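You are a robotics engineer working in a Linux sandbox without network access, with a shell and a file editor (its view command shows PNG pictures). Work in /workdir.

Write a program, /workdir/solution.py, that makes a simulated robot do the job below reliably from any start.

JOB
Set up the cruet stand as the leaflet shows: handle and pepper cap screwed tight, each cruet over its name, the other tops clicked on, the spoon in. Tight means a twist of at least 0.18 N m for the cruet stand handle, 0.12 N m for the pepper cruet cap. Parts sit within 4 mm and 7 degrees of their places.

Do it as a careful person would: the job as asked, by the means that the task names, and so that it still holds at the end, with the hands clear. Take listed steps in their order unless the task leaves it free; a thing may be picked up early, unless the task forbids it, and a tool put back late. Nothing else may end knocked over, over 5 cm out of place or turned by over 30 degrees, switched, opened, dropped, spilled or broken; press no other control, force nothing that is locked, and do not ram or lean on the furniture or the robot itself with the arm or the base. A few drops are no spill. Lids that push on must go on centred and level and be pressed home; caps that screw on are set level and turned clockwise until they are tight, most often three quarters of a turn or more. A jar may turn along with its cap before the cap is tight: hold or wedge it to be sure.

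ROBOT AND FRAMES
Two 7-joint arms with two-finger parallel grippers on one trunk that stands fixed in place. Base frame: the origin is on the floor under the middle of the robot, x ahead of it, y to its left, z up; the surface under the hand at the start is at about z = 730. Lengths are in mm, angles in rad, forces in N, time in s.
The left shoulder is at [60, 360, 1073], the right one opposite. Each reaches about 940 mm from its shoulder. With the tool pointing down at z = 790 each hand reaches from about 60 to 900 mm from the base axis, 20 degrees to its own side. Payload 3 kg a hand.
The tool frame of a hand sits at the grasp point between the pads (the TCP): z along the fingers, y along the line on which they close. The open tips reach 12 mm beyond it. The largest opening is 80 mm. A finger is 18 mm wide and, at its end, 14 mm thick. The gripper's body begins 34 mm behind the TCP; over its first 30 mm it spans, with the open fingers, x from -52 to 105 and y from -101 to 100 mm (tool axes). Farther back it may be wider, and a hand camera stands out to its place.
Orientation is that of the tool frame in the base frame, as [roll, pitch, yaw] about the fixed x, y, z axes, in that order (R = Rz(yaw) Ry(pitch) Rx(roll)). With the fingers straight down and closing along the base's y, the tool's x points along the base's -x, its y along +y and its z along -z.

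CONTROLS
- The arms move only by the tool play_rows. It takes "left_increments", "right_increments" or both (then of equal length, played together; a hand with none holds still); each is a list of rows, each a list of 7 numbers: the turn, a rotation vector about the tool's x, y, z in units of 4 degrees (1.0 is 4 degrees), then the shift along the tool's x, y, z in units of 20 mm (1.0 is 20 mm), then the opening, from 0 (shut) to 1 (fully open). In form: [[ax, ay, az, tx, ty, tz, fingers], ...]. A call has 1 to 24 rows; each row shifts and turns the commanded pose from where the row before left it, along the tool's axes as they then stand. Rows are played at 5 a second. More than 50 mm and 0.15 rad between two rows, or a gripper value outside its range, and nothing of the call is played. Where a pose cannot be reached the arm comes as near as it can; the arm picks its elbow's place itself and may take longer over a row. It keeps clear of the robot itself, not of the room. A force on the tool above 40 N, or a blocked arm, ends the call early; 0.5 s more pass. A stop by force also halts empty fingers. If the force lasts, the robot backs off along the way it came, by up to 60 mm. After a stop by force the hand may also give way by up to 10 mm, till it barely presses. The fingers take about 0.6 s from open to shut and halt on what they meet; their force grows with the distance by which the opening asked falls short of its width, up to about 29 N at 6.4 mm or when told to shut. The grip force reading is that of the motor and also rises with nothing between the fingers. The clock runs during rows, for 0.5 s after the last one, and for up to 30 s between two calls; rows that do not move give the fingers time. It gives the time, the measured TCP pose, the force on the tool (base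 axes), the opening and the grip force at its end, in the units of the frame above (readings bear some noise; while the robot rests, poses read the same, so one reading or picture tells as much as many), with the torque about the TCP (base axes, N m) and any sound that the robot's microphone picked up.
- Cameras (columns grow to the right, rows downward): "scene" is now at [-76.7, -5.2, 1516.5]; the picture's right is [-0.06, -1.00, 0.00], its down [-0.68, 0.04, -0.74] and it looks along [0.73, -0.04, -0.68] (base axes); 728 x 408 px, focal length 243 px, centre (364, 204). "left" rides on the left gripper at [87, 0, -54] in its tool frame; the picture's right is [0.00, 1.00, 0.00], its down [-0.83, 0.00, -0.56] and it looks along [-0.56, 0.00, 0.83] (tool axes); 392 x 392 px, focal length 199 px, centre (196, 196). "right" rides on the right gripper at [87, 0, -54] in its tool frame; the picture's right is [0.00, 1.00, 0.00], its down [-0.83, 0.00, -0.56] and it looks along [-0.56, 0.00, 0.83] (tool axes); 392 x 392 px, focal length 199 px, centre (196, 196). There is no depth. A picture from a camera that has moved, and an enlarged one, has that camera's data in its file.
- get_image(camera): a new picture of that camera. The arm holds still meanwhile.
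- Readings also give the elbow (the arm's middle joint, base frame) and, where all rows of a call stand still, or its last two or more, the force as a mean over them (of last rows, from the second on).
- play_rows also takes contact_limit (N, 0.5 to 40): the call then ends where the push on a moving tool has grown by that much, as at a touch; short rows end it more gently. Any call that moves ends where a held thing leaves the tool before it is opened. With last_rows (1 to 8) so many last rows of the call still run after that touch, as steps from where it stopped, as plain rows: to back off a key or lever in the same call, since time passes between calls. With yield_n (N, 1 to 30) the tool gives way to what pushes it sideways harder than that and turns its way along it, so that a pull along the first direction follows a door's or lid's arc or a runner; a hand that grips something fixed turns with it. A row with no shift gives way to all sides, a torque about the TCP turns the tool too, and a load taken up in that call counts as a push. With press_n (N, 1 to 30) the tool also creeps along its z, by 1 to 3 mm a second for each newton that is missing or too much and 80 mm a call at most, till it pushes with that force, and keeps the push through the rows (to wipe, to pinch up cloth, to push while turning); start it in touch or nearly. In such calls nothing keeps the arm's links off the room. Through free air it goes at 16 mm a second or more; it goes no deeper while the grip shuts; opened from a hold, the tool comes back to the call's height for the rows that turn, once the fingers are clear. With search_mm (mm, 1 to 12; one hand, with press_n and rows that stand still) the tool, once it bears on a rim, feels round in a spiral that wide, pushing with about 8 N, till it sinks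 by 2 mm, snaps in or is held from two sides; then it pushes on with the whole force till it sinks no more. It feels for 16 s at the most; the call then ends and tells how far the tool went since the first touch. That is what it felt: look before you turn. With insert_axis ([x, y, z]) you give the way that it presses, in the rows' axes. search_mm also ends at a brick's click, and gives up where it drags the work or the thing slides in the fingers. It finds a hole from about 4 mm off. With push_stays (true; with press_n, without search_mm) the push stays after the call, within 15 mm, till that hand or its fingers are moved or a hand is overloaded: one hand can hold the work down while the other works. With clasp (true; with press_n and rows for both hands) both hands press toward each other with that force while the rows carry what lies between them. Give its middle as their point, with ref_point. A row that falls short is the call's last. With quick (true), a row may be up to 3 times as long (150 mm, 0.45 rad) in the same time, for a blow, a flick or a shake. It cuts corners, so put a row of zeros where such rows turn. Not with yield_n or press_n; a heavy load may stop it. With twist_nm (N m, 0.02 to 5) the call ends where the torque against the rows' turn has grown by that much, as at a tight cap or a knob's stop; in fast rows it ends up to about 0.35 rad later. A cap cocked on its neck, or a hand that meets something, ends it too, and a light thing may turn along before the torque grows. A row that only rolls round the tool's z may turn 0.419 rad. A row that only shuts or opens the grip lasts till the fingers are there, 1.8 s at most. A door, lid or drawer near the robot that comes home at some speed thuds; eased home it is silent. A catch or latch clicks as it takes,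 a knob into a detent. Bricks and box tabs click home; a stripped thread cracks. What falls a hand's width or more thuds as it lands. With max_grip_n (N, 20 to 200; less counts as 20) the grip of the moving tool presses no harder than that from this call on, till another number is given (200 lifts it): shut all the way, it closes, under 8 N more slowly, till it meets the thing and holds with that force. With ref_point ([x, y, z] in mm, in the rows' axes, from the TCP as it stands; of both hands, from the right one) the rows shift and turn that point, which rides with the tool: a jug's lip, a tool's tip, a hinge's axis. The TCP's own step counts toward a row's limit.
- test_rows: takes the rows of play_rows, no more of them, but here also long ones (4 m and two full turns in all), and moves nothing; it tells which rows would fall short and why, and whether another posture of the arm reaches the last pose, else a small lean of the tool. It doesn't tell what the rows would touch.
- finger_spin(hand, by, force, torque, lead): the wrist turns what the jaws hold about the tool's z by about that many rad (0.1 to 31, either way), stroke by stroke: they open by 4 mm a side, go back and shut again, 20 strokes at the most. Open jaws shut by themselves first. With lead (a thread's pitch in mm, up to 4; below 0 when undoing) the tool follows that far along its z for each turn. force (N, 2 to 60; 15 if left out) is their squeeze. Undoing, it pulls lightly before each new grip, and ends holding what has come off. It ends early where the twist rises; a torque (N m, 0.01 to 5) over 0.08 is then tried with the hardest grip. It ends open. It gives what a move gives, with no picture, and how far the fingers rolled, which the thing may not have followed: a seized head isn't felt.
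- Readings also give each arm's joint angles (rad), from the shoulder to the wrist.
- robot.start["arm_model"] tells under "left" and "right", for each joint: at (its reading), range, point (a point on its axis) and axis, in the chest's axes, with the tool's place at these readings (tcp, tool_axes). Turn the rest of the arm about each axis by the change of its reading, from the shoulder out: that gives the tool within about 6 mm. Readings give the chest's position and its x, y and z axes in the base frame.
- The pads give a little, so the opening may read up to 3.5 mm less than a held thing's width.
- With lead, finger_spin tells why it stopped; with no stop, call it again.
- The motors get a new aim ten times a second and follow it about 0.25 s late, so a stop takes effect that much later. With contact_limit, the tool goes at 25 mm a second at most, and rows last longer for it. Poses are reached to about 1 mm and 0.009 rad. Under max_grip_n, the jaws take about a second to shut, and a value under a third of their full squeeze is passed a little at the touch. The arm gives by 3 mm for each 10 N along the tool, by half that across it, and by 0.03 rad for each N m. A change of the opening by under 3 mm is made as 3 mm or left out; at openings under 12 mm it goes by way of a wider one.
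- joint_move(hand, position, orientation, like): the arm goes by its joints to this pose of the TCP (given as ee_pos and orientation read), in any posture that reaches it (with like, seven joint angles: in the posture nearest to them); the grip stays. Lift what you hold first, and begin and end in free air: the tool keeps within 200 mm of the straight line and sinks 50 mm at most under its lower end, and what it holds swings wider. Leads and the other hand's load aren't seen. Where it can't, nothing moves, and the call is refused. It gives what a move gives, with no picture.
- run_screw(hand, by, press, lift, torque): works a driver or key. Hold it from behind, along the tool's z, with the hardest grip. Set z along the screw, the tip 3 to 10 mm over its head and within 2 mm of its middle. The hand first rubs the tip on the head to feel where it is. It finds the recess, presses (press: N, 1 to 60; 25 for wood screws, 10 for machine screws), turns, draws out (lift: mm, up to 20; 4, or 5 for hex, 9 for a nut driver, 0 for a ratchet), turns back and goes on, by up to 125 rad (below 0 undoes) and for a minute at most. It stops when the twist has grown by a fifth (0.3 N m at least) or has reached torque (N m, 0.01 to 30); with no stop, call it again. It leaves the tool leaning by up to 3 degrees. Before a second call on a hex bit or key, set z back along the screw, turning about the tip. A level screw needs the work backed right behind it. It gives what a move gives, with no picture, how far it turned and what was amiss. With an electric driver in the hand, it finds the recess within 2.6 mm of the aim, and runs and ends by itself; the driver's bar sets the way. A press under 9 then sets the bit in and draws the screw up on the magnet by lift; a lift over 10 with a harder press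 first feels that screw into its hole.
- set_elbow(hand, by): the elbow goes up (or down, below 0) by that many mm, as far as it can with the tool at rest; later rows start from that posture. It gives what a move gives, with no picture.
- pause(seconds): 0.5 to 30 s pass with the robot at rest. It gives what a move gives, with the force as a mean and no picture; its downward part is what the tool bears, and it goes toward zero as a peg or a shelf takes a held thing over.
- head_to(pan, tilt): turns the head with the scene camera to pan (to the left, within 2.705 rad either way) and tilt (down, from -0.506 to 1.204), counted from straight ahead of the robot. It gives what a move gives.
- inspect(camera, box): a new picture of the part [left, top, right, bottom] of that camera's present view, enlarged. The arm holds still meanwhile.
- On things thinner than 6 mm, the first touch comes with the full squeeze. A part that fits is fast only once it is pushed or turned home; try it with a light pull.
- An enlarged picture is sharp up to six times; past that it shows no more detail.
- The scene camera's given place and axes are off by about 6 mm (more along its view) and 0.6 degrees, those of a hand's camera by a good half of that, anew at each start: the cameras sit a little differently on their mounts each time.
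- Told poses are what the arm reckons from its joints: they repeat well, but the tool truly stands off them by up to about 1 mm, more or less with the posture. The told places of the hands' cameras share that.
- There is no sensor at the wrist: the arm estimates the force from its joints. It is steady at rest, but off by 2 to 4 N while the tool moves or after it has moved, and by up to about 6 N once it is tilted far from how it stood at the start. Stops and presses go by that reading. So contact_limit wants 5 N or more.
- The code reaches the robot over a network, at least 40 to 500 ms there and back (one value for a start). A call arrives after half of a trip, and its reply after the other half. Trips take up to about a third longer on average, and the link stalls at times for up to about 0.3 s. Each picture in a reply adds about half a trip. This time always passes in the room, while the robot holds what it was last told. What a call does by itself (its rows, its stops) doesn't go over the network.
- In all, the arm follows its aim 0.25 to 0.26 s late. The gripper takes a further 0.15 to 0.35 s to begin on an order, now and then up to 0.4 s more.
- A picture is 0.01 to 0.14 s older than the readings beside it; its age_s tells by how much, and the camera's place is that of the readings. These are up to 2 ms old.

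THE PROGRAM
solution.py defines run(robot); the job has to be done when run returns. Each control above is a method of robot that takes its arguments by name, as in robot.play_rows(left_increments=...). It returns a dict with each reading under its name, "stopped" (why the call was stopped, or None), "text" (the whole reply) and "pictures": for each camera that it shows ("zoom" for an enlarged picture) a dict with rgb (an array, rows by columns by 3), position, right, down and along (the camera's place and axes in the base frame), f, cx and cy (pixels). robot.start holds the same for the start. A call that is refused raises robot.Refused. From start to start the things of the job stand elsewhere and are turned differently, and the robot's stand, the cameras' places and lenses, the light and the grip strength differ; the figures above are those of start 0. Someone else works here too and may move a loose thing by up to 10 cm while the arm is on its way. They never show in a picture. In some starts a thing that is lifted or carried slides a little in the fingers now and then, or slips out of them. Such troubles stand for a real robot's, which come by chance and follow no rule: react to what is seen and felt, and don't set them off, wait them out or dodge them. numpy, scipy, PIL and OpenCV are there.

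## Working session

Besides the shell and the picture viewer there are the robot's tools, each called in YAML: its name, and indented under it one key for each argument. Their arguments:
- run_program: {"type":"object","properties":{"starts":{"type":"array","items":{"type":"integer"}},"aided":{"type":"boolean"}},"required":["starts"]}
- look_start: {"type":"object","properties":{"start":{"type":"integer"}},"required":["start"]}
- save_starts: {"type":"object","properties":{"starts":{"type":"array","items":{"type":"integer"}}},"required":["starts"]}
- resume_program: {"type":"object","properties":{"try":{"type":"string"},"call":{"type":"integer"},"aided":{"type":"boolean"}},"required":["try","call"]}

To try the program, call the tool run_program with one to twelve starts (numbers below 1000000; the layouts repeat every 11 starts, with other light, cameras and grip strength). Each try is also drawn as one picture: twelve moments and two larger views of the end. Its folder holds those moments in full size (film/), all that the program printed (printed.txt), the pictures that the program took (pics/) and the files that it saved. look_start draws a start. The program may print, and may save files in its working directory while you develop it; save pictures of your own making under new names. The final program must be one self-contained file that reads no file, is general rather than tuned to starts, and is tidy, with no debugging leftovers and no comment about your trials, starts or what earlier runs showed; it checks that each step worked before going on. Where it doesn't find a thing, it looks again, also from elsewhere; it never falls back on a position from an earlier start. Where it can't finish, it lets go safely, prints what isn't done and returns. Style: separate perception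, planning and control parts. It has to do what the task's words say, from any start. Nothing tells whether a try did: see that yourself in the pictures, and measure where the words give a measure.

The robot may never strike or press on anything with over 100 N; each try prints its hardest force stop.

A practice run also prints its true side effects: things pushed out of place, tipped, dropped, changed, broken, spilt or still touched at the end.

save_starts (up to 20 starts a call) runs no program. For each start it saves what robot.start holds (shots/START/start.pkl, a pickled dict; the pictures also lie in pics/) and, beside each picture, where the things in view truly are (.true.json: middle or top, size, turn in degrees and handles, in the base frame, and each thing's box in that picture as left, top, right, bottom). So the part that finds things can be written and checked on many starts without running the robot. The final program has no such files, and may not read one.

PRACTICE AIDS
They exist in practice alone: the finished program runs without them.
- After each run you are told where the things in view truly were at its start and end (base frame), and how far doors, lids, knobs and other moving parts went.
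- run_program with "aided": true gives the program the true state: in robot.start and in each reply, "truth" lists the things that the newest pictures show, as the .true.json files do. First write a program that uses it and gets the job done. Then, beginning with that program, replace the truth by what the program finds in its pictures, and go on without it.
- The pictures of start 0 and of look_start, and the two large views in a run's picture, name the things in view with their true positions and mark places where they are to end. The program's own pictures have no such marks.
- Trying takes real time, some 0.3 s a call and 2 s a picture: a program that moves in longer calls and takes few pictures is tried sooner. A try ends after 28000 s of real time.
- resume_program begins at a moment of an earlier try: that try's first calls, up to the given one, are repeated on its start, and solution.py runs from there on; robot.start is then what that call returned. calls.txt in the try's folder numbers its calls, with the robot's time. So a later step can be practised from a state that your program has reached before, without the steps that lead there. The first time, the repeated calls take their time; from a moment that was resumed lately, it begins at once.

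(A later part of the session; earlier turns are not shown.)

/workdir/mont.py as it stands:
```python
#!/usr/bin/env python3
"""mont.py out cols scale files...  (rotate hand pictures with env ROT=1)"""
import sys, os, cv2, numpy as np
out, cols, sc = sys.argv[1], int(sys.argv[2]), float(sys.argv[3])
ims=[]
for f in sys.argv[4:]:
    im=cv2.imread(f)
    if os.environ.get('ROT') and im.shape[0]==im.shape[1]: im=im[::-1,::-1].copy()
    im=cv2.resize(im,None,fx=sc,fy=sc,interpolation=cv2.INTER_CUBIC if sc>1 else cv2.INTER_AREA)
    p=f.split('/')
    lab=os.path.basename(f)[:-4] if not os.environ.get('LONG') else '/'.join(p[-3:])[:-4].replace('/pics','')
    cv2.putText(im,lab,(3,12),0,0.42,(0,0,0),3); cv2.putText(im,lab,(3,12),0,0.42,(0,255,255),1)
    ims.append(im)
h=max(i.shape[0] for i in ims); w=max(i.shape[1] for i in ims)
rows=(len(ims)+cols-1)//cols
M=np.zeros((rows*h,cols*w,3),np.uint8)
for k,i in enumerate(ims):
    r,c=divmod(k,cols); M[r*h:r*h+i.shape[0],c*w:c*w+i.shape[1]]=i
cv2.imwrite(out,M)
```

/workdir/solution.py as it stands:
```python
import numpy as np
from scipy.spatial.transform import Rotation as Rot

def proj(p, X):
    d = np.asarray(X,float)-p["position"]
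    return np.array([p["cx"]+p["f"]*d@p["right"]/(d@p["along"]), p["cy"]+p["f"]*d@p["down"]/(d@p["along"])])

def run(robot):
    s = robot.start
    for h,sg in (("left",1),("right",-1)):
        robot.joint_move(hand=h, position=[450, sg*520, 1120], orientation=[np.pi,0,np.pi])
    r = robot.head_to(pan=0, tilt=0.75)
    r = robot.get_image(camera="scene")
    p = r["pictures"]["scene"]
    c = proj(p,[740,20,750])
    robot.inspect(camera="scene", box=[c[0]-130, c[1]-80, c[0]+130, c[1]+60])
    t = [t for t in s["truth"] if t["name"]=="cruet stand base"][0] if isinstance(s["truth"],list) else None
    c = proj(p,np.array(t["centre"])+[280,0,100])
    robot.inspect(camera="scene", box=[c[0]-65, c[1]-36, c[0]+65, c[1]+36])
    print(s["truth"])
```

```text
truly, at the start (base frame, mm): cruet stand base middle [746.0, -86.0, 782.0], turned -89.0 degrees; cruet ring frame middle [855.0, -362.0, 752.0], turned -162.0 degrees; oil cruet middle [793.0, 221.0, 784.0], turned 104.0 degrees; vinegar cruet middle [537.0, -10.0, 749.0], turned 90.0 degrees; pepper cruet middle [885.0, 81.0, 777.0], turned -5.0 degrees; mustard cruet middle [887.0, 242.0, 774.0], turned -154.0 degrees; mustard spoon middle [635.0, -260.0, 751.0], turned -76.0 degrees; cruet stand handle middle [640.0, -408.0, 749.0], turned 173.0 degrees; oil stopper middle [622.0, 164.0, 752.0], turned -102.0 degrees; vinegar stopper middle [752.0, 30.0, 752.0], turned 2.0 degrees; pepper cruet cap middle [739.0, -318.0, 755.0], turned -18.0 degrees; mustard cruet lid middle [687.0, -237.0, 751.0], turned -89.0 degrees; green baize board middle [746.0, -86.0, 758.0], turned -89.0 degrees
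truly, at the end (base frame, mm): cruet stand base middle [746.0, -86.0, 782.0], turned -89.0 degrees; cruet ring frame middle [855.0, -362.0, 752.0], turned -162.0 degrees; oil cruet middle [793.0, 221.0, 784.0], turned 104.0 degrees; vinegar cruet middle [537.0, -10.0, 749.0], turned 90.0 degrees; pepper cruet middle [885.0, 81.0, 777.0], turned -5.0 degrees; mustard cruet middle [887.0, 242.0, 774.0], turned -154.0 degrees; mustard spoon middle [635.0, -260.0, 751.0], turned -76.0 degrees; cruet stand handle middle [640.0, -408.0, 749.0], turned 173.0 degrees; oil stopper middle [622.0, 164.0, 752.0], turned -102.0 degrees; vinegar stopper middle [752.0, 30.0, 752.0], turned 2.0 degrees; pepper cruet cap middle [739.0, -318.0, 755.0], turned -18.0 degrees; mustard cruet lid middle [687.0, -237.0, 751.0], turned -89.0 degrees
[{'name': 'cruet stand base', 'centre': [746.0, -86.0, 782.0], 'size': [148.0, 148.0, 80.0], 'yaw': -89.0, 'tilt': 0, 'foot_top_z': [742.0, 822.0]}, {'name': 'cruet ring frame', 'centre': [855.0, -362.0, 752.0], 'size': [104.0, 104.0, 21.0], 'yaw': -162.0, 'tilt': 0, 'foot_top_z': [742.0, 763.0]}, {'name': 'oil cruet', 'centre': [793.0, 221.0, 784.0], 'size': [38.0, 38.0, 84.0], 'yaw': 104.0, 'tilt': 0, 'foot_top_z': [742.0, 826.0]}, {'name': 'vinegar cruet', 'centre': [537.0, -10.0, 749.0], 'size': [38.0, 38.0, 84.0], 'yaw': 90.0, 'tilt': 90, 'foot_top_z': [723.0, 774.0]}, {'name': 'pepper cruet', 'centre': [885.0, 81.0, 777.0], 'size': [38.0, 38.0, 70.0], 'yaw': -5.0, 'tilt': 0, 'foot_top_z': [742.0, 812.0]}, {'name': 'mustard cruet', 'centre': [887.0, 242.0, 774.0], 'size': [38.0, 38.0, 64.0], 'yaw': -154.0, 'tilt': 0, 'foot_top_z': [742.0, 806.0]}, {'name': 'mustard spoon', 'centre': [635.0, -260.0, 751.0], 'size': [17.0, 17.0, 68.0], 'yaw':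 -76.0, 'tilt': 95, 'foot_top_z': [739.0, 764.0]}, {'name': 'cruet stand handle', 'centre': [640.0, -408.0, 749.0], 'size': [48.0, 18.0, 115.0], 'yaw': 173.0, 'tilt': 92, 'foot_top_z': [735.0, 763.0]}, {'name': 'oil stopper', 'centre': [622.0, 164.0, 752.0], 'size': [23.0, 23.0, 37.0], 'yaw': -102.0, 'tilt': 82, 'foot_top_z': [737.0, 768.0]}, {'name': 'vinegar stopper', 'centre': [752.0, 30.0, 752.0], 'size': [21.0, 21.0, 43.0], 'yaw': 2.0, 'tilt': 91, 'foot_top_z': [740.0, 765.0]}, {'name': 'pepper cruet cap', 'centre': [739.0, -318.0, 755.0], 'size': [34.0, 34.0, 26.0], 'yaw': -18.0, 'tilt': 0, 'foot_top_z': [742.0, 768.0]}, {'name': 'mustard cruet lid', 'centre': [687.0, -237.0, 751.0], 'size': [38.0, 38.0, 16.0], 'yaw': -89.0, 'tilt': 0, 'foot_top_z': [743.0, 759.0]}, {'name': 'green baize board', 'centre': [746.0, -86.0, 758.0], 'size': [740.0, 300.0, 56.0], 'yaw': -89.0, 'tilt': 0, 'foot_top_z': [730.0, 786.0]}]

start 10: the program ran to its end; ended at 6 s after 6 calls; force stops 0; side effects: none; picture: runs/004_start10/film.png
truly, at the start (base frame, mm): cruet stand base middle [745.0, -10.0, 782.0], turned -90.0 degrees; cruet ring frame middle [795.0, -358.0, 752.0], turned 3.0 degrees; oil cruet middle [882.0, 257.0, 784.0], turned -143.0 degrees; vinegar cruet middle [627.0, 133.0, 784.0], turned -146.0 degrees; pepper cruet middle [894.0, -39.0, 777.0], turned 168.0 degrees; mustard cruet middle [768.0, 277.0, 774.0], turned -52.0 degrees; mustard spoon middle [619.0, -333.0, 751.0], turned -126.0 degrees; cruet stand handle middle [826.0, -185.0, 749.0], turned 2.0 degrees; oil stopper middle [616.0, 254.0, 752.0], turned 86.0 degrees; vinegar stopper middle [763.0, 102.0, 752.0], turned -95.0 degrees; pepper cruet cap middle [624.0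, -214.0, 755.0], turned 54.0 degrees; mustard cruet lid middle [907.0, -186.0, 744.0], turned -121.0 degrees; green baize board middle [745.0, -10.0, 758.0], turned -90.0 degrees
truly, at the end (base frame, mm): cruet stand base middle [745.0, -10.0, 782.0], turned -90.0 degrees; cruet ring frame middle [795.0, -358.0, 752.0], turned 3.0 degrees; oil cruet middle [882.0, 257.0, 784.0], turned -143.0 degrees; vinegar cruet middle [627.0, 133.0, 784.0], turned -146.0 degrees; pepper cruet middle [894.0, -39.0, 777.0], turned 168.0 degrees; mustard cruet middle [768.0, 277.0, 774.0], turned -52.0 degrees; mustard spoon middle [619.0, -333.0, 751.0], turned -126.0 degrees; cruet stand handle middle [826.0, -185.0, 749.0], turned 2.0 degrees; oil stopper middle [616.0, 254.0, 752.0], turned 86.0 degrees; vinegar stopper middle [763.0, 102.0, 752.0], turned -95.0 degrees; pepper cruet cap middle [624.0, -214.0, 755.0], turned 54.0 degrees; mustard cruet lid middle [907.0, -186.0, 744.0], turned -121.0 degrees
[{'name': 'cruet stand base', 'centre': [745.0, -10.0, 782.0], 'size': [148.0, 148.0, 80.0], 'yaw': -90.0, 'tilt': 0, 'foot_top_z': [742.0, 822.0]}, {'name': 'cruet ring frame', 'centre': [795.0, -358.0, 752.0], 'size': [104.0, 104.0, 21.0], 'yaw': 3.0, 'tilt': 0, 'foot_top_z': [742.0, 763.0]}, {'name': 'oil cruet', 'centre': [882.0, 257.0, 784.0], 'size': [38.0, 38.0, 84.0], 'yaw': -143.0, 'tilt': 0, 'foot_top_z': [742.0, 826.0]}, {'name': 'vinegar cruet', 'centre': [627.0, 133.0, 784.0], 'size': [38.0, 38.0, 84.0], 'yaw': -146.0, 'tilt': 0, 'foot_top_z': [742.0, 826.0]}, {'name': 'pepper cruet', 'centre': [894.0, -39.0, 777.0], 'size': [38.0, 38.0, 70.0], 'yaw': 168.0, 'tilt': 0, 'foot_top_z': [742.0, 812.0]}, {'name': 'mustard cruet', 'centre': [768.0, 277.0, 774.0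], 'size': [38.0, 38.0, 64.0], 'yaw': -52.0, 'tilt': 0, 'foot_top_z': [742.0, 806.0]}, {'name': 'mustard spoon', 'centre': [619.0, -333.0, 751.0], 'size': [17.0, 17.0, 68.0], 'yaw': -126.0, 'tilt': 95, 'foot_top_z': [739.0, 764.0]}, {'name': 'cruet stand handle', 'centre': [826.0, -185.0, 749.0], 'size': [48.0, 18.0, 115.0], 'yaw': 2.0, 'tilt': 92, 'foot_top_z': [735.0, 763.0]}, {'name': 'oil stopper', 'centre': [616.0, 254.0, 752.0], 'size': [23.0, 23.0, 37.0], 'yaw': 86.0, 'tilt': 82, 'foot_top_z': [737.0, 768.0]}, {'name': 'vinegar stopper', 'centre': [763.0, 102.0, 752.0], 'size': [21.0, 21.0, 43.0], 'yaw': -95.0, 'tilt': 91, 'foot_top_z': [740.0, 765.0]}, {'name': 'pepper cruet cap', 'centre': [624.0, -214.0, 755.0], 'size': [34.0, 34.0, 26.0], 'yaw': 54.0, 'tilt': 0, 'foot_top_z': [742.0, 768.0]}, {'name': 'mustard cruet lid', 'centre': [907.0, -186.0, 744.0], 'size': [38.0, 38.0, 16.0], 'yaw': -121.0, 'tilt': 34, 'foot_top_z': [722.0, 765.0]}, {'name': 'green baize board', 'centre': [745.0, -10.0, 758.0], 'size': [740.0, 300.0, 56.0], 'yaw': -90.0, 'tilt': 0, 'foot_top_z': [730.0, 786.0]}]
```

```bash
cd /workdir; ls runs/004_start0/pics; LONG=1 ./mont.py tmp/a.png 3 0.9 runs/004_start{0,1,2,3,4,5,6,7,8,9,10}/pics/002_zoom.png;  LONG=1 ./mont.py tmp/b.png 3 0.9 runs/004_start{0,1,2,3,4,5,6,7,8,9,10}/pics/003_zoom.png
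```

```text
000_left.json
000_left.png
000_right.json
000_right.png
000_scene.json
000_scene.png
005_scene.json
005_scene.png
006_zoom.json
006_zoom.png
007_zoom.json
007_zoom.png[ WARN:0@0.009] global loadsave.cpp:275 findDecoder imread_('runs/004_start0/pics/002_zoom.png'): can't open/read file: check file path/integrity
Traceback (most recent call last):
  File "/workdir/./mont.py", line 9, in <module>
    im=cv2.resize(im,None,fx=sc,fy=sc,interpolation=cv2.INTER_CUBIC if sc>1 else cv2.INTER_AREA)
cv2.error: OpenCV(4.12.0) /io/opencv/modules/imgproc/src/resize.cpp:4208: error: (-215:Assertion failed) !ssize.empty() in function 'resize'

[ WARN:0@0.009] global loadsave.cpp:275 findDecoder imread_('runs/004_start0/pics/003_zoom.png'): can't open/read file: check file path/integrity
Traceback (most recent call last):
  File "/workdir/./mont.py", line 9, in <module>
    im=cv2.resize(im,None,fx=sc,fy=sc,interpolation=cv2.INTER_CUBIC if sc>1 else cv2.INTER_AREA)
cv2.error: OpenCV(4.12.0) /io/opencv/modules/imgproc/src/resize.cpp:4208: error: (-215:Assertion failed) !ssize.empty() in function 'resize'
```

View /workdir/tmp/a.png

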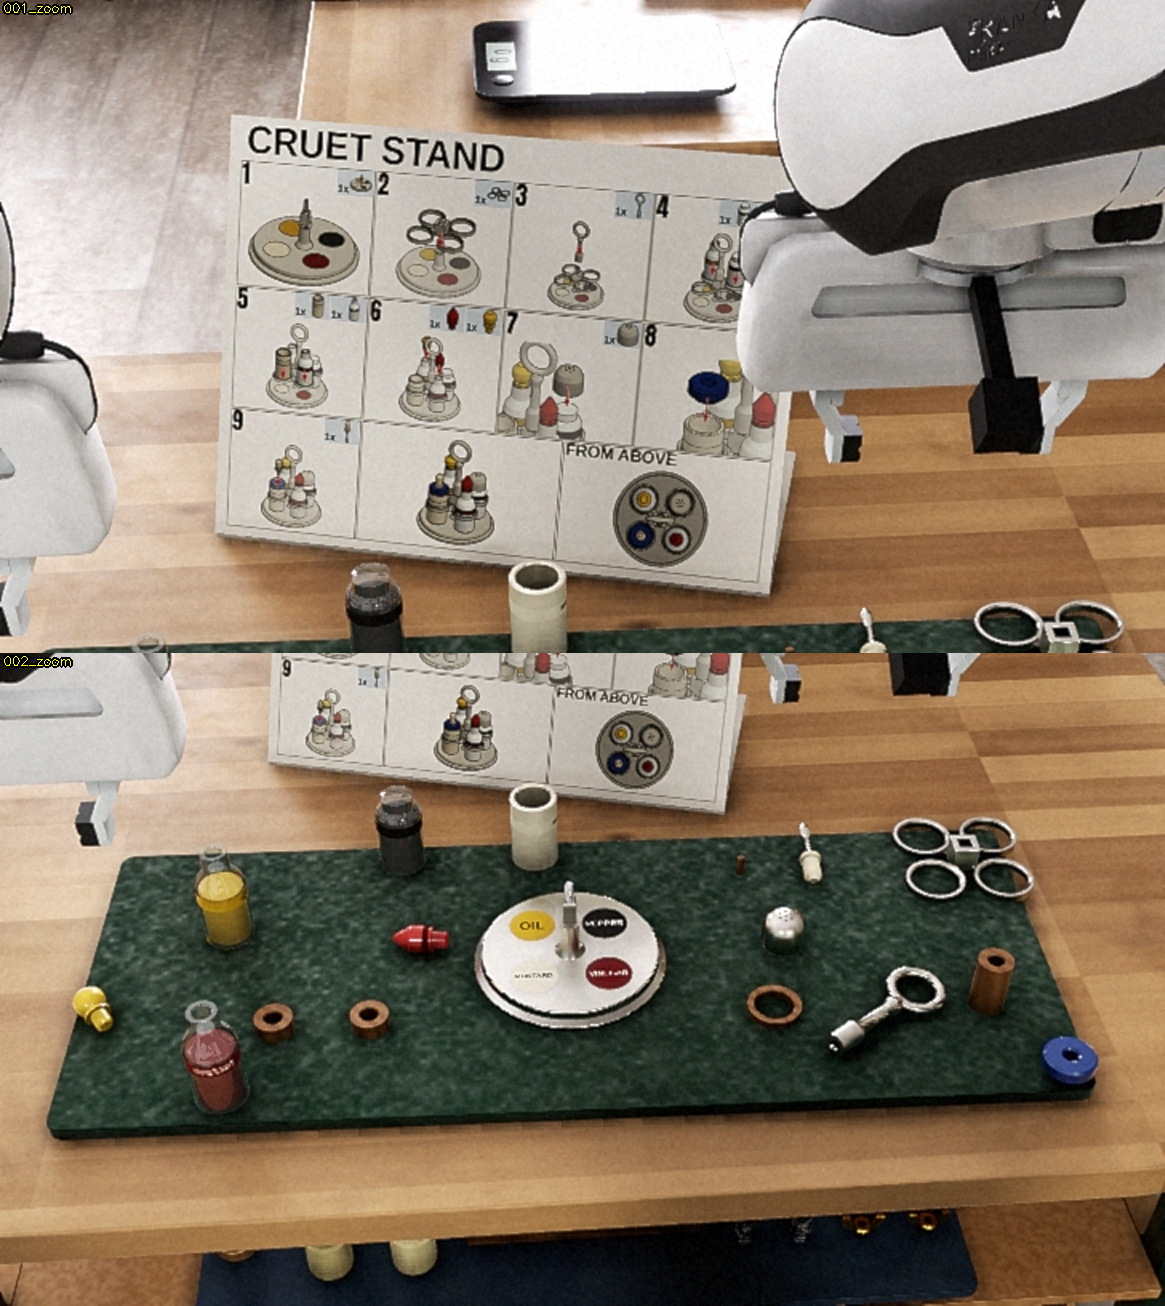

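View /workdir/tmp/b.png

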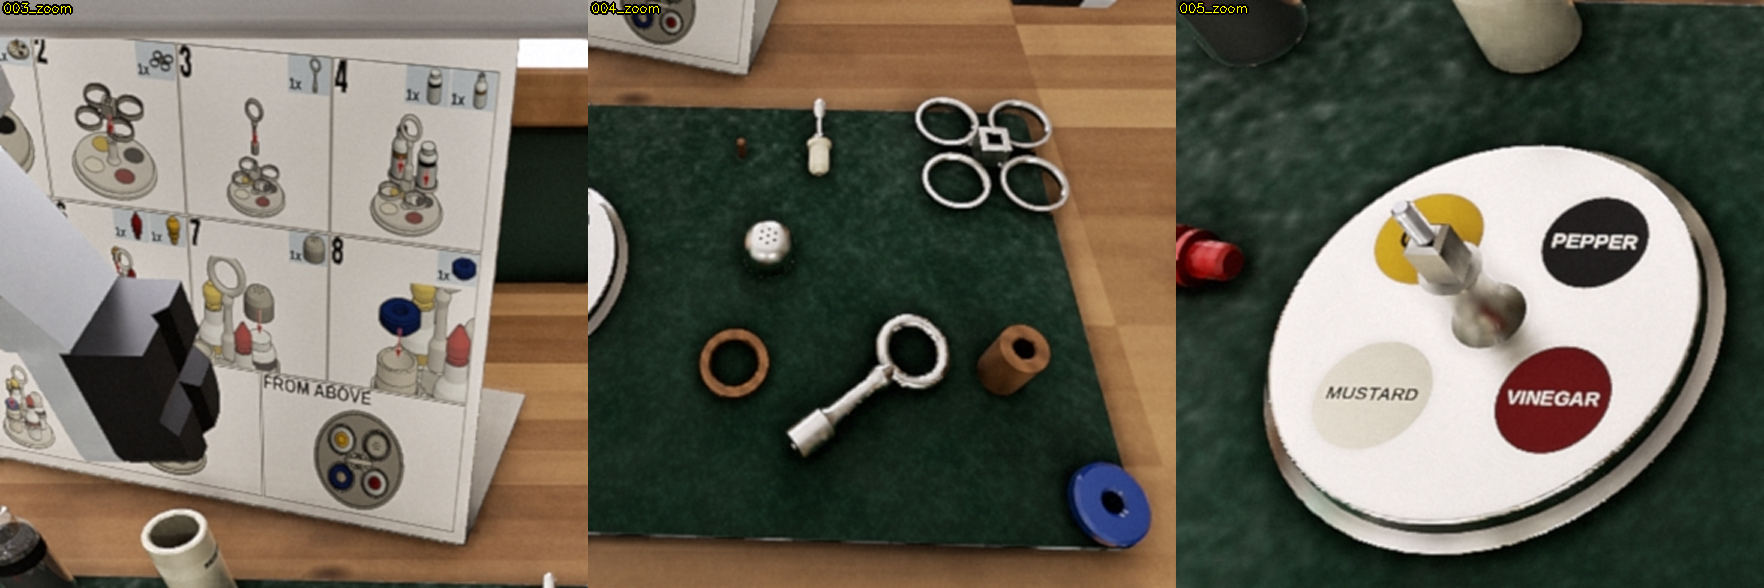

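```bash
cd /workdir; LONG=1 ./mont.py tmp/a.png 3 0.9 runs/004_start{0,1,2,3,4,5,6,7,8,9,10}/pics/006_zoom.png;  LONG=1 ./mont.py tmp/b.png 3 0.9 runs/004_start{0,1,2,3,4,5,6,7,8,9,10}/pics/007_zoom.png; ls -la tmp
```

```text
total 5464
drwxr-xr-x 2 agent agent    4096 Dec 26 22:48 .
drwxr-xr-x 7 agent agent    4096 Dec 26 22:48 ..
-rw-r--r-- 1 agent agent 4231085 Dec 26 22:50 a.png
-rw-r--r-- 1 agent agent 1355434 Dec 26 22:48 b.png[ WARN:0@0.084] global loadsave.cpp:275 findDecoder imread_('runs/004_start6/pics/007_zoom.png'): can't open/read file: check file path/integrity
Traceback (most recent call last):
  File "/workdir/./mont.py", line 9, in <module>
    im=cv2.resize(im,None,fx=sc,fy=sc,interpolation=cv2.INTER_CUBIC if sc>1 else cv2.INTER_AREA)
cv2.error: OpenCV(4.12.0) /io/opencv/modules/imgproc/src/resize.cpp:4208: error: (-215:Assertion failed) !ssize.empty() in function 'resize'
```

```bash
cd /workdir; ls runs/004_start6/pics runs/004_start1/pics; cat runs/004_start6/calls.txt; A=""; B=""; for s in 0 1 2 3 4 5 6 7 8 9 10; do f=($(ls runs/004_start$s/pics/*zoom.png)); A="$A ${f[0]}"; B="$B ${f[1]}"; done; LONG=1 ./mont.py tmp/a.png 3 0.9 $A;  LONG=1 ./mont.py tmp/b.png 3 0.9 $B
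```

```text
runs/004_start1/pics:
000_left.json
000_left.png
000_right.json
000_right.png
000_scene.json
000_scene.png
005_scene.json
005_scene.png
006_zoom.json
006_zoom.png
007_zoom.json
007_zoom.png

runs/004_start6/pics:
000_left.json
000_left.png
000_right.json
000_right.png
000_scene.json
000_scene.png
004_scene.json
004_scene.png
005_zoom.json
005_zoom.png
006_zoom.json
006_zoom.png
1 1.4 s joint_move
2 3.7 s joint_move
3 4.8 s head_to
4 5.0 s get_image
5 5.1 s inspect
6 5.3 s inspect
```

View /workdir/tmp/a.png

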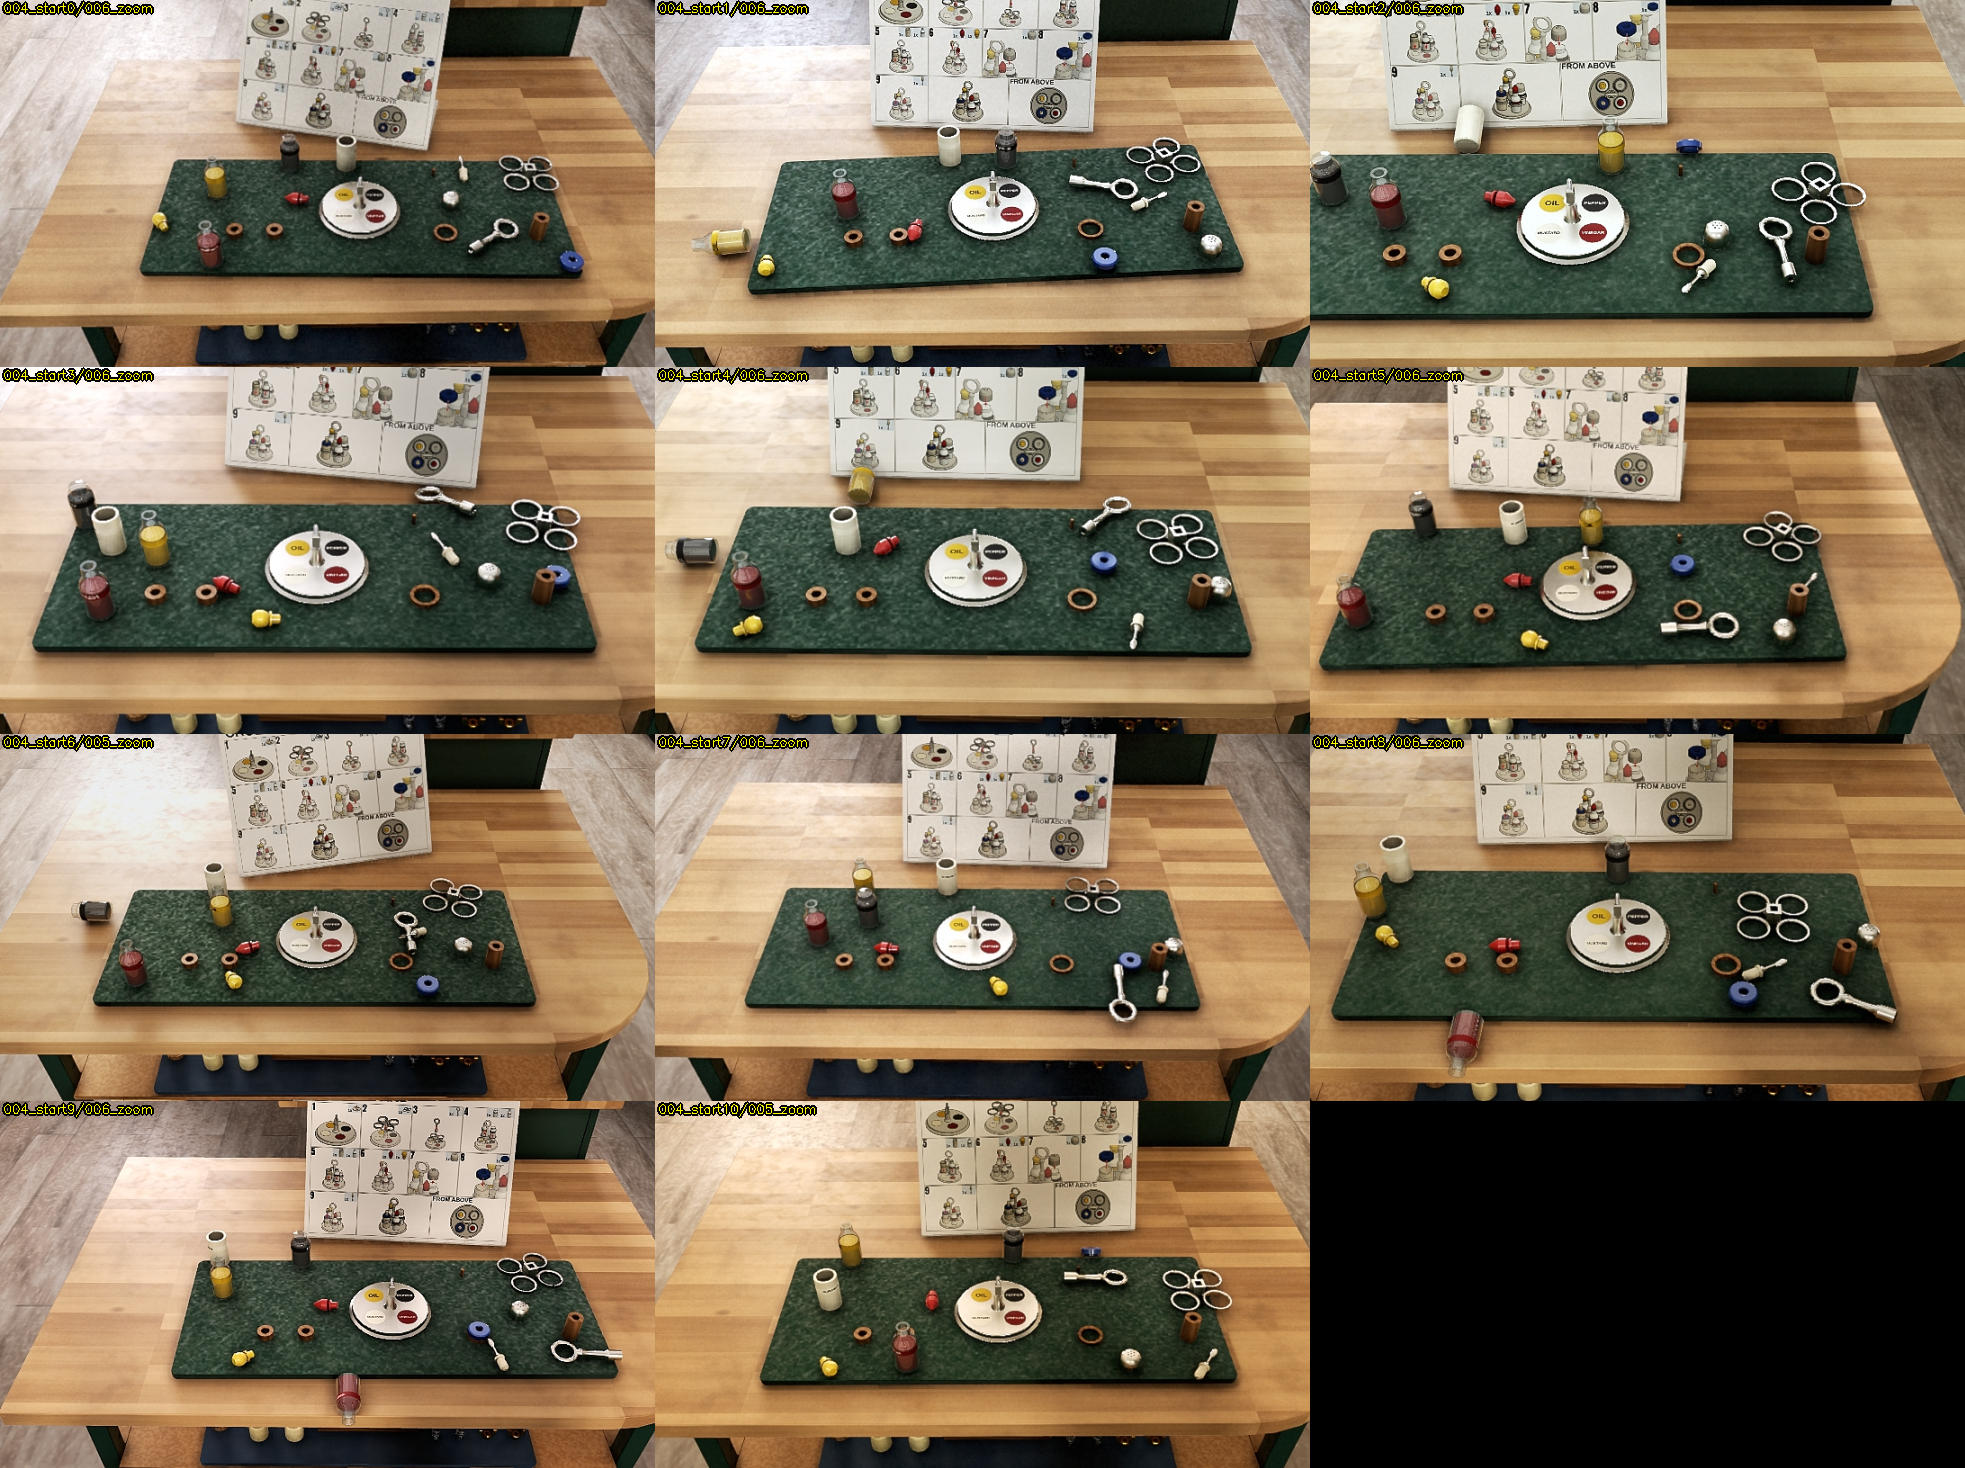

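View /workdir/tmp/b.png

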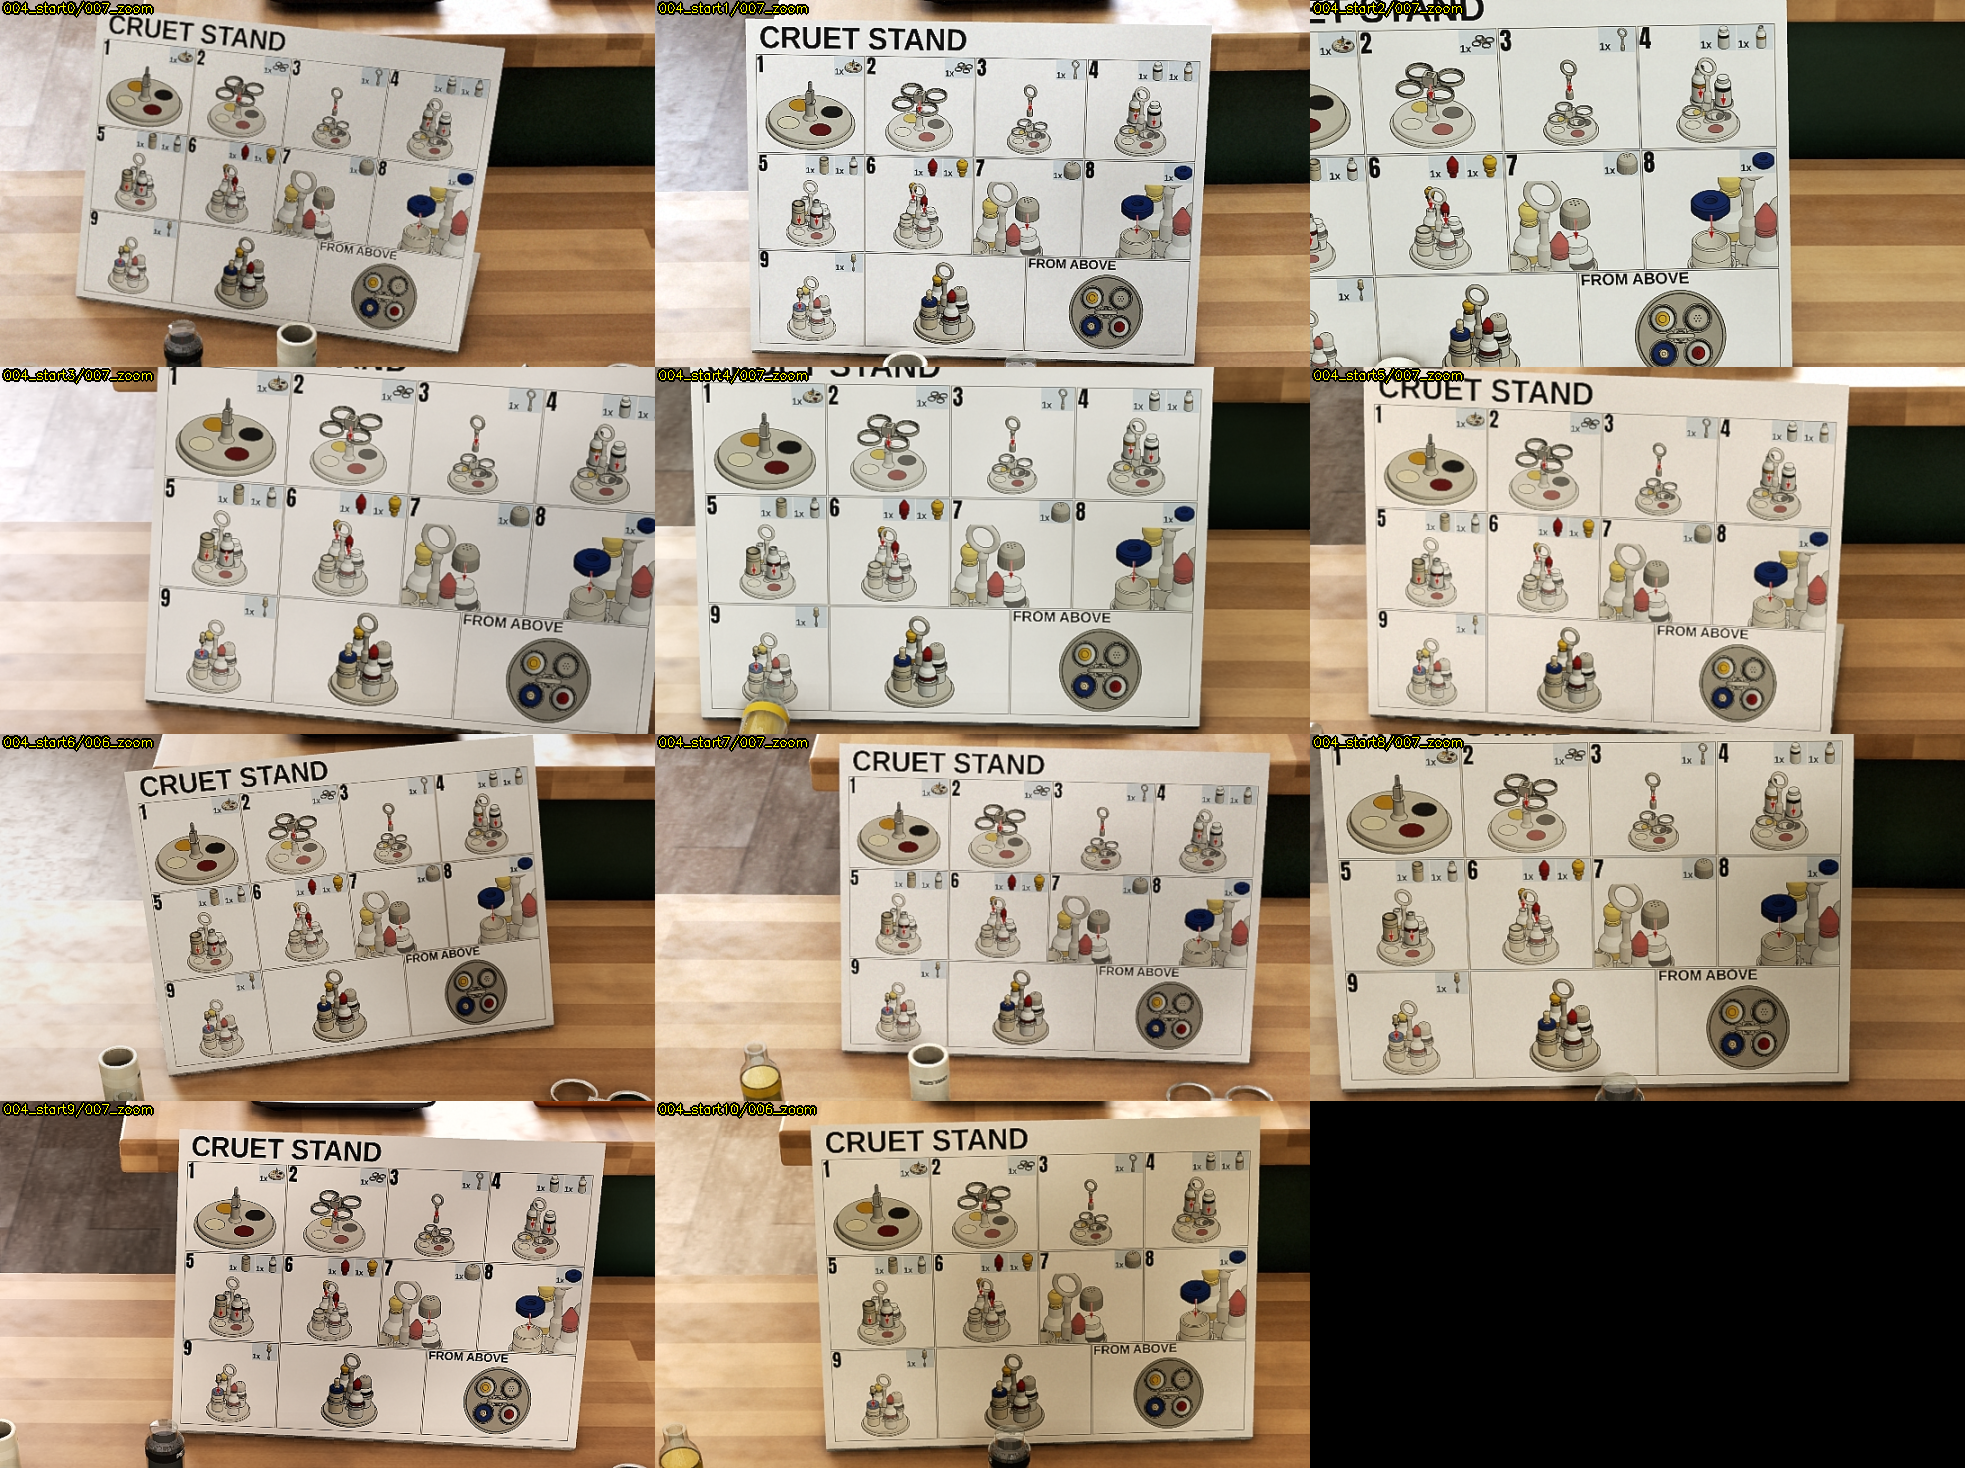

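```bash
mkdir -p /workdir/dev; cd /workdir; cat > dev/base0.py <<'EOF'
import json, pickle
import numpy as np
from scipy.spatial.transform import Rotation as Rot
CAM_P = np.array([87., 0, -54]); 
CAM_R = np.array([[0,1,0],[-0.827,0,-0.5622],[-0.5622,0,0.827]]).T
def unit(v):
    v=np.asarray(v,float); return v/np.linalg.norm(v)
def proj(p, X):
    d = np.asarray(X,float)-p["position"]
    z = d@p["along"]
    return np.stack([p["cx"]+p["f"]*(d@p["right"])/z, p["cy"]+p["f"]*(d@p["down"])/z],-1)
def tool(az, tilt, roll=0):
    """fingers lean by tilt from straight down toward azimuth az (deg); camera on the low/near side"""
    return (Rot.from_euler('z',az,degrees=True)*Rot.from_euler('y',180-tilt,degrees=True)*Rot.from_euler('z',roll,degrees=True)).as_matrix()
class Dev:
    def __init__(s, robot):
        s.r=robot; s.last=robot.start; s.log=open('log.txt','a'); s.grip={'left':1,'right':1}
    def note(s,*a): print(*a,file=s.log,flush=True)
    def call(s,name,**k):
        r=getattr(s.r,name)(**k)
        if 'left_ee_pos' in r: s.last=r
        return r
    def pose(s,h):
        return np.array(s.last[h+'_ee_pos']), Rot.from_euler('xyz',s.last[h+'_orientation']).as_matrix()
    def rows(s,h,p,R,g=None,v=40,w=0.13,frm=None):
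        p0,R0=frm or s.pose(h); g=s.grip[h] if g is None else g
        rv=Rot.from_matrix(R0.T@R).as_rotvec()
        n=int(max(1,np.ceil(np.linalg.norm(p-p0)/v),np.ceil(np.linalg.norm(rv)/w)))
        rows=[];Rk=R0
        for k in range(n):
            rows.append([*(rv/n/np.radians(4)),*(Rk.T@(p-p0)/n/20),g]); Rk=Rk@Rot.from_rotvec(rv/n).as_matrix()
        return [[float(x) for x in r] for r in rows]
    def move(s,h,p,R=None,g=None,v=40,w=0.13,**k):
        p=np.asarray(p,float)
        if R is None: R=s.pose(h)[1]
        rows=s.rows(h,p,R,g,v,w)
        if g is not None: s.grip[h]=g
        for i in range(0,len(rows),24):
            r=s.call('play_rows',**{h+'_increments':rows[i:i+24]},**k)
            if r['stopped']: s.note('stopped',r['stopped']); break
        p1,R1=s.pose(h)
        s.note('move',h,p.round(1),'err',(p1-p).round(1),np.degrees(Rot.from_matrix(R.T@R1).magnitude()).round(2),'F',s.last[h+'_ft_force'],'w',s.last[h+'_gripper_width'])
        return r
    def jmove(s,h,p,R,**k):
        r=s.call('joint_move',hand=h,position=[float(x) for x in p],orientation=[float(x) for x in Rot.from_matrix(R).as_euler('xyz')],**k)
        s.note('jmove',h,np.round(p,1),s.last[h+'_joint angles']); return r
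    def cam(s,h):
        p,R=s.pose(h); C=R@CAM_R
        return dict(position=p+R@CAM_P,right=C[:,0],down=C[:,1],along=C[:,2],f=s.r.start['pictures'][h]['f'],cx=196,cy=196)
    def zoom(s,h,X,half,name=None):
        c=s.cam(h); u=proj(c,X); r=max(33,c['f']*half/((np.array(X)-c['position'])@c['along']))
        u=np.clip(u,r,392-r)
        pic=s.call('inspect',camera=h,box=[float(u[0]-r),float(u[1]-r),float(u[0]+r),float(u[1]+r)])['pictures']['zoom']
        if name: pickle.dump(pic,open(name+'.pkl','wb'))
        return pic
    def view(s,h,X,d,R,off=0):
        """camera d from X, X off degrees toward the picture's top"""
        C=R@CAM_R; a=np.radians(off); ray=np.cos(a)*C[:,2]-np.sin(a)*C[:,1]
        return np.array(X)-d*ray-R@CAM_P
EOF
cat dev/base0.py > solution.py; cat >> solution.py <<'EOF'
def run(robot):
    d=Dev(robot); T={t['name']:np.array(t['centre']) for t in robot.start['truth']}
    d.jmove('left',[450,520,1120],tool(0,0))
    Rd=tool(0,-34.2)
    for n,half in [('mustard spoon',45),('cruet stand handle',68),('pepper cruet cap',30),('cruet ring frame',65),('mustard cruet lid',30),('cruet stand base',85)]:
        d.move('right',d.view('right',T[n],230,Rd),Rd); d.zoom('right',T[n],half,'top_'+n.replace(' ','_'))
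    d.zoom('right',T['cruet stand base']+[0,0,20],33,'top_post')
    b=T['cruet stand base']
    # side views, hand above camera
    Rs=tool(30,35)
    for n,half in [('cruet stand base',50),('mustard cruet',45),('pepper cruet cap',30),('cruet ring frame',60),('mustard cruet lid',30)]:
        d.move('right',d.pose('right')[0]+[0,0,60])
        p=d.view('right',T[n],280,Rs,10); d.move('right',[p[0],p[1],980],Rs); d.move('right',p,Rs); d.zoom('right',T[n],half,'side_'+n.replace(' ','_'))
    d.move('right',d.pose('right')[0]+[0,0,100])
    d.jmove('right',[450,-520,1120],tool(0,0))
    for n,half in [('oil stopper',30),('vinegar stopper',30),('oil cruet',30),('pepper cruet',30),('mustard cruet',30)]:
        X=T[n]+([0,0,30] if 'cruet' in n else 0)
        d.move('left',d.view('left',X,220,Rd),Rd); d.zoom('left',X,half,'top_'+n.replace(' ','_'))
    Rs=tool(-20,35)
    for n,half in [('oil cruet',50),('pepper cruet',45),('vinegar cruet',50)]:
        d.move('left',d.pose('left')[0]+[0,0,60])
        p=d.view('left',T[n],290,Rs,10); d.move('left',[p[0],p[1],980],Rs); d.move('left',p,Rs); d.zoom('left',T[n],half,'side_'+n.replace(' ','_'))
EOF
```

```text
(no output)
```

run_program:
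  starts: [0]
  aided: true

```text
start 0: the program ran to its end; ended at 69 s after 58 calls; force stops 0; side effects: none; picture: runs/005_start0/film.png
truly, at the start (base frame, mm): cruet stand base middle [741.0, -47.0, 782.0], turned -91.0 degrees; cruet ring frame middle [839.0, -381.0, 752.0], turned 88.0 degrees; oil cruet middle [793.0, 218.0, 784.0], turned -1.0 degrees; vinegar cruet middle [622.0, 205.0, 784.0], turned -77.0 degrees; pepper cruet middle [873.0, 84.0, 777.0], turned 131.0 degrees; mustard cruet middle [870.0, -26.0, 774.0], turned 7.0 degrees; mustard spoon middle [851.0, -253.0, 751.0], turned -92.0 degrees; cruet stand handle middle [665.0, -277.0, 749.0], turned 36.0 degrees; oil stopper middle [705.0, 306.0, 752.0], turned 164.0 degrees; vinegar stopper middle [765.0, 67.0, 752.0], turned -2.0 degrees; pepper cruet cap middle [753.0, -216.0, 755.0], turned 173.0 degrees; mustard cruet lid middle [603.0, -395.0, 750.0], turned -141.0 degrees; green baize board middle [741.0, -47.0, 758.0], turned -91.0 degrees
truly, at the end (base frame, mm): cruet stand base middle [741.0, -47.0, 782.0], turned -91.0 degrees; cruet ring frame middle [839.0, -381.0, 752.0], turned 88.0 degrees; oil cruet middle [793.0, 218.0, 784.0], turned -1.0 degrees; vinegar cruet middle [622.0, 205.0, 784.0], turned -77.0 degrees; pepper cruet middle [873.0, 84.0, 777.0], turned 131.0 degrees; mustard cruet middle [870.0, -26.0, 774.0], turned 7.0 degrees; mustard spoon middle [851.0, -253.0, 751.0], turned -92.0 degrees; cruet stand handle middle [665.0, -277.0, 749.0], turned 36.0 degrees; oil stopper middle [705.0, 306.0, 752.0], turned 164.0 degrees; vinegar stopper middle [765.0, 67.0, 752.0], turned -2.0 degrees; pepper cruet cap middle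 [753.0, -216.0, 755.0], turned 173.0 degrees; mustard cruet lid middle [603.0, -395.0, 750.0], turned -141.0 degrees; green baize board middle [741.0, -47.0, 758.0], turned -91.0 degrees
```

```bash
cd /workdir; find runs/005_start0 -name "*.pkl" -o -name log.txt | head -30; cut -c1-110 $(find runs/005_start0 -name log.txt) | awk '{ if ($0 !~ /err \[ ?-?0\.[0-9]? +-?0\.[0-9]? +-?0\.[0-9]? ?\]/) print }' | head -30; ROT=1 ./mont.py tmp/a.png 5 1 runs/005_start0/pics/*zoom.png
```

```text
runs/005_start0/top_mustard_cruet.pkl
runs/005_start0/log.txt
runs/005_start0/top_pepper_cruet.pkl
runs/005_start0/top_oil_cruet.pkl
runs/005_start0/top_pepper_cruet_cap.pkl
runs/005_start0/top_vinegar_stopper.pkl
runs/005_start0/top_cruet_stand_handle.pkl
runs/005_start0/top_cruet_ring_frame.pkl
runs/005_start0/top_mustard_cruet_lid.pkl
runs/005_start0/side_mustard_cruet_lid.pkl
runs/005_start0/side_pepper_cruet_cap.pkl
runs/005_start0/side_cruet_ring_frame.pkl
runs/005_start0/top_post.pkl
runs/005_start0/top_cruet_stand_base.pkl
runs/005_start0/top_oil_stopper.pkl
runs/005_start0/side_cruet_stand_base.pkl
runs/005_start0/side_vinegar_cruet.pkl
runs/005_start0/side_pepper_cruet.pkl
runs/005_start0/top_mustard_spoon.pkl
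runs/005_start0/side_oil_cruet.pkl
runs/005_start0/side_mustard_cruet.pkl
jmove left [ 450  520 1120] [-0.117, -0.436, -0.244, 2.377, -0.105, 1.19, -0.302]
move right [ 892.6 -253.   887.4] err [-113.2   14.7   74.7] 15.98 F [0.9, 0.4, -0.5] w 80.0
move right [ 794.6 -216.   891.4] err [-65.3 -45.8  -5. ] 0.33 F [1.2, 0.1, 0.0] w 80.0
move right [ 880.6 -381.   888.4] err [-151.5  118.2   -1.7] 0.23 F [1.9, 0.8, -0.4] w 80.0
move right [ 644.6 -395.   886.4] err [-0.1  0.4  1. ] 0.29 F [2.0, 0.3, -0.3] w 80.0
move right [782.6 -47.  918.4] err [ -63.2 -157.9  -16.2] 0.41 F [0.9, -1.3, -0.5] w 80.0
move right [ 719.4 -204.9  962.2] err [ -2.1  -1.1 -19.4] 0.42 F [0.6, -1.0, -0.2] w 80.0
move right [ 621.2 -116.1  980. ] err [-1.  -0.4  0.2] 0.4 F [0.0, -1.3, 0.9] w 80.0
move right [750.2 -95.1 980. ] err [-0.2  0.6 -1.2] 0.24 F [-0.5, -0.2, -1.5] w 80.0
move right [750.2 -95.1 923. ] err [ 0.7 -0.9  1.2] 0.21 F [0.2, -1.2, -0.3] w 80.0
move right [750.9 -96.  984.2] err [-0.9  1.  -0.7] 0.24 F [0.5, -0.4, -1.2] w 80.0
move right [ 633.3 -284.7  963.6] err [-0.3 -1.4  0. ] 0.2 F [-0.8, -1.2, -1.2] w 80.0
move right [ 719.2 -450.1  980. ] err [1.3 0.7 0.6] 0.1 F [0.3, 0.2, 1.4] w 80.0
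move right [ 719.6 -450.   961.5] err [-0.3 -0.5 -1.3] 0.27 F [0.1, -0.6, 0.2] w 80.0
move right [ 483.2 -464.1  899. ] err [-1.1 -0.1  0.1] 0.2 F [1.2, -0.5, 0.5] w 80.0
jmove right [ 450 -520 1120] [-2.463, 0.716, 2.264, 2.346, -0.546, 1.339, 0.082]
move left [746.6 306.  878.4] err [-8.3  7.8  7.3] 1.12 F [0.4, 0.8, -1.0] w 80.0
move left [806.6  67.  878.4] err [-68.6 243.6   7.3] 1.12 F [-0.9, 0.2, 0.6] w 80.0
move left [834.6 218.  940.4] err [-96.8  91.9 -53.9] 1.23 F [-1.3, 0.5, 0.3] w 80.0
move left [914.6  84.  933.4] err [-177.   224.8  -46.9] 1.12 F [-0.8, 0.5, 1.0] w 80.0
move left [911.6 -26.  930.4] err [-173.9  332.8  -43.9] 1.12 F [0.0, 0.5, 0.4] w 80.0
move left [737.7 306.8 946.5] err [ -1.9   0.1 -29.8] 0.13 F [1.0, 0.3, 0.5] w 80.0
```

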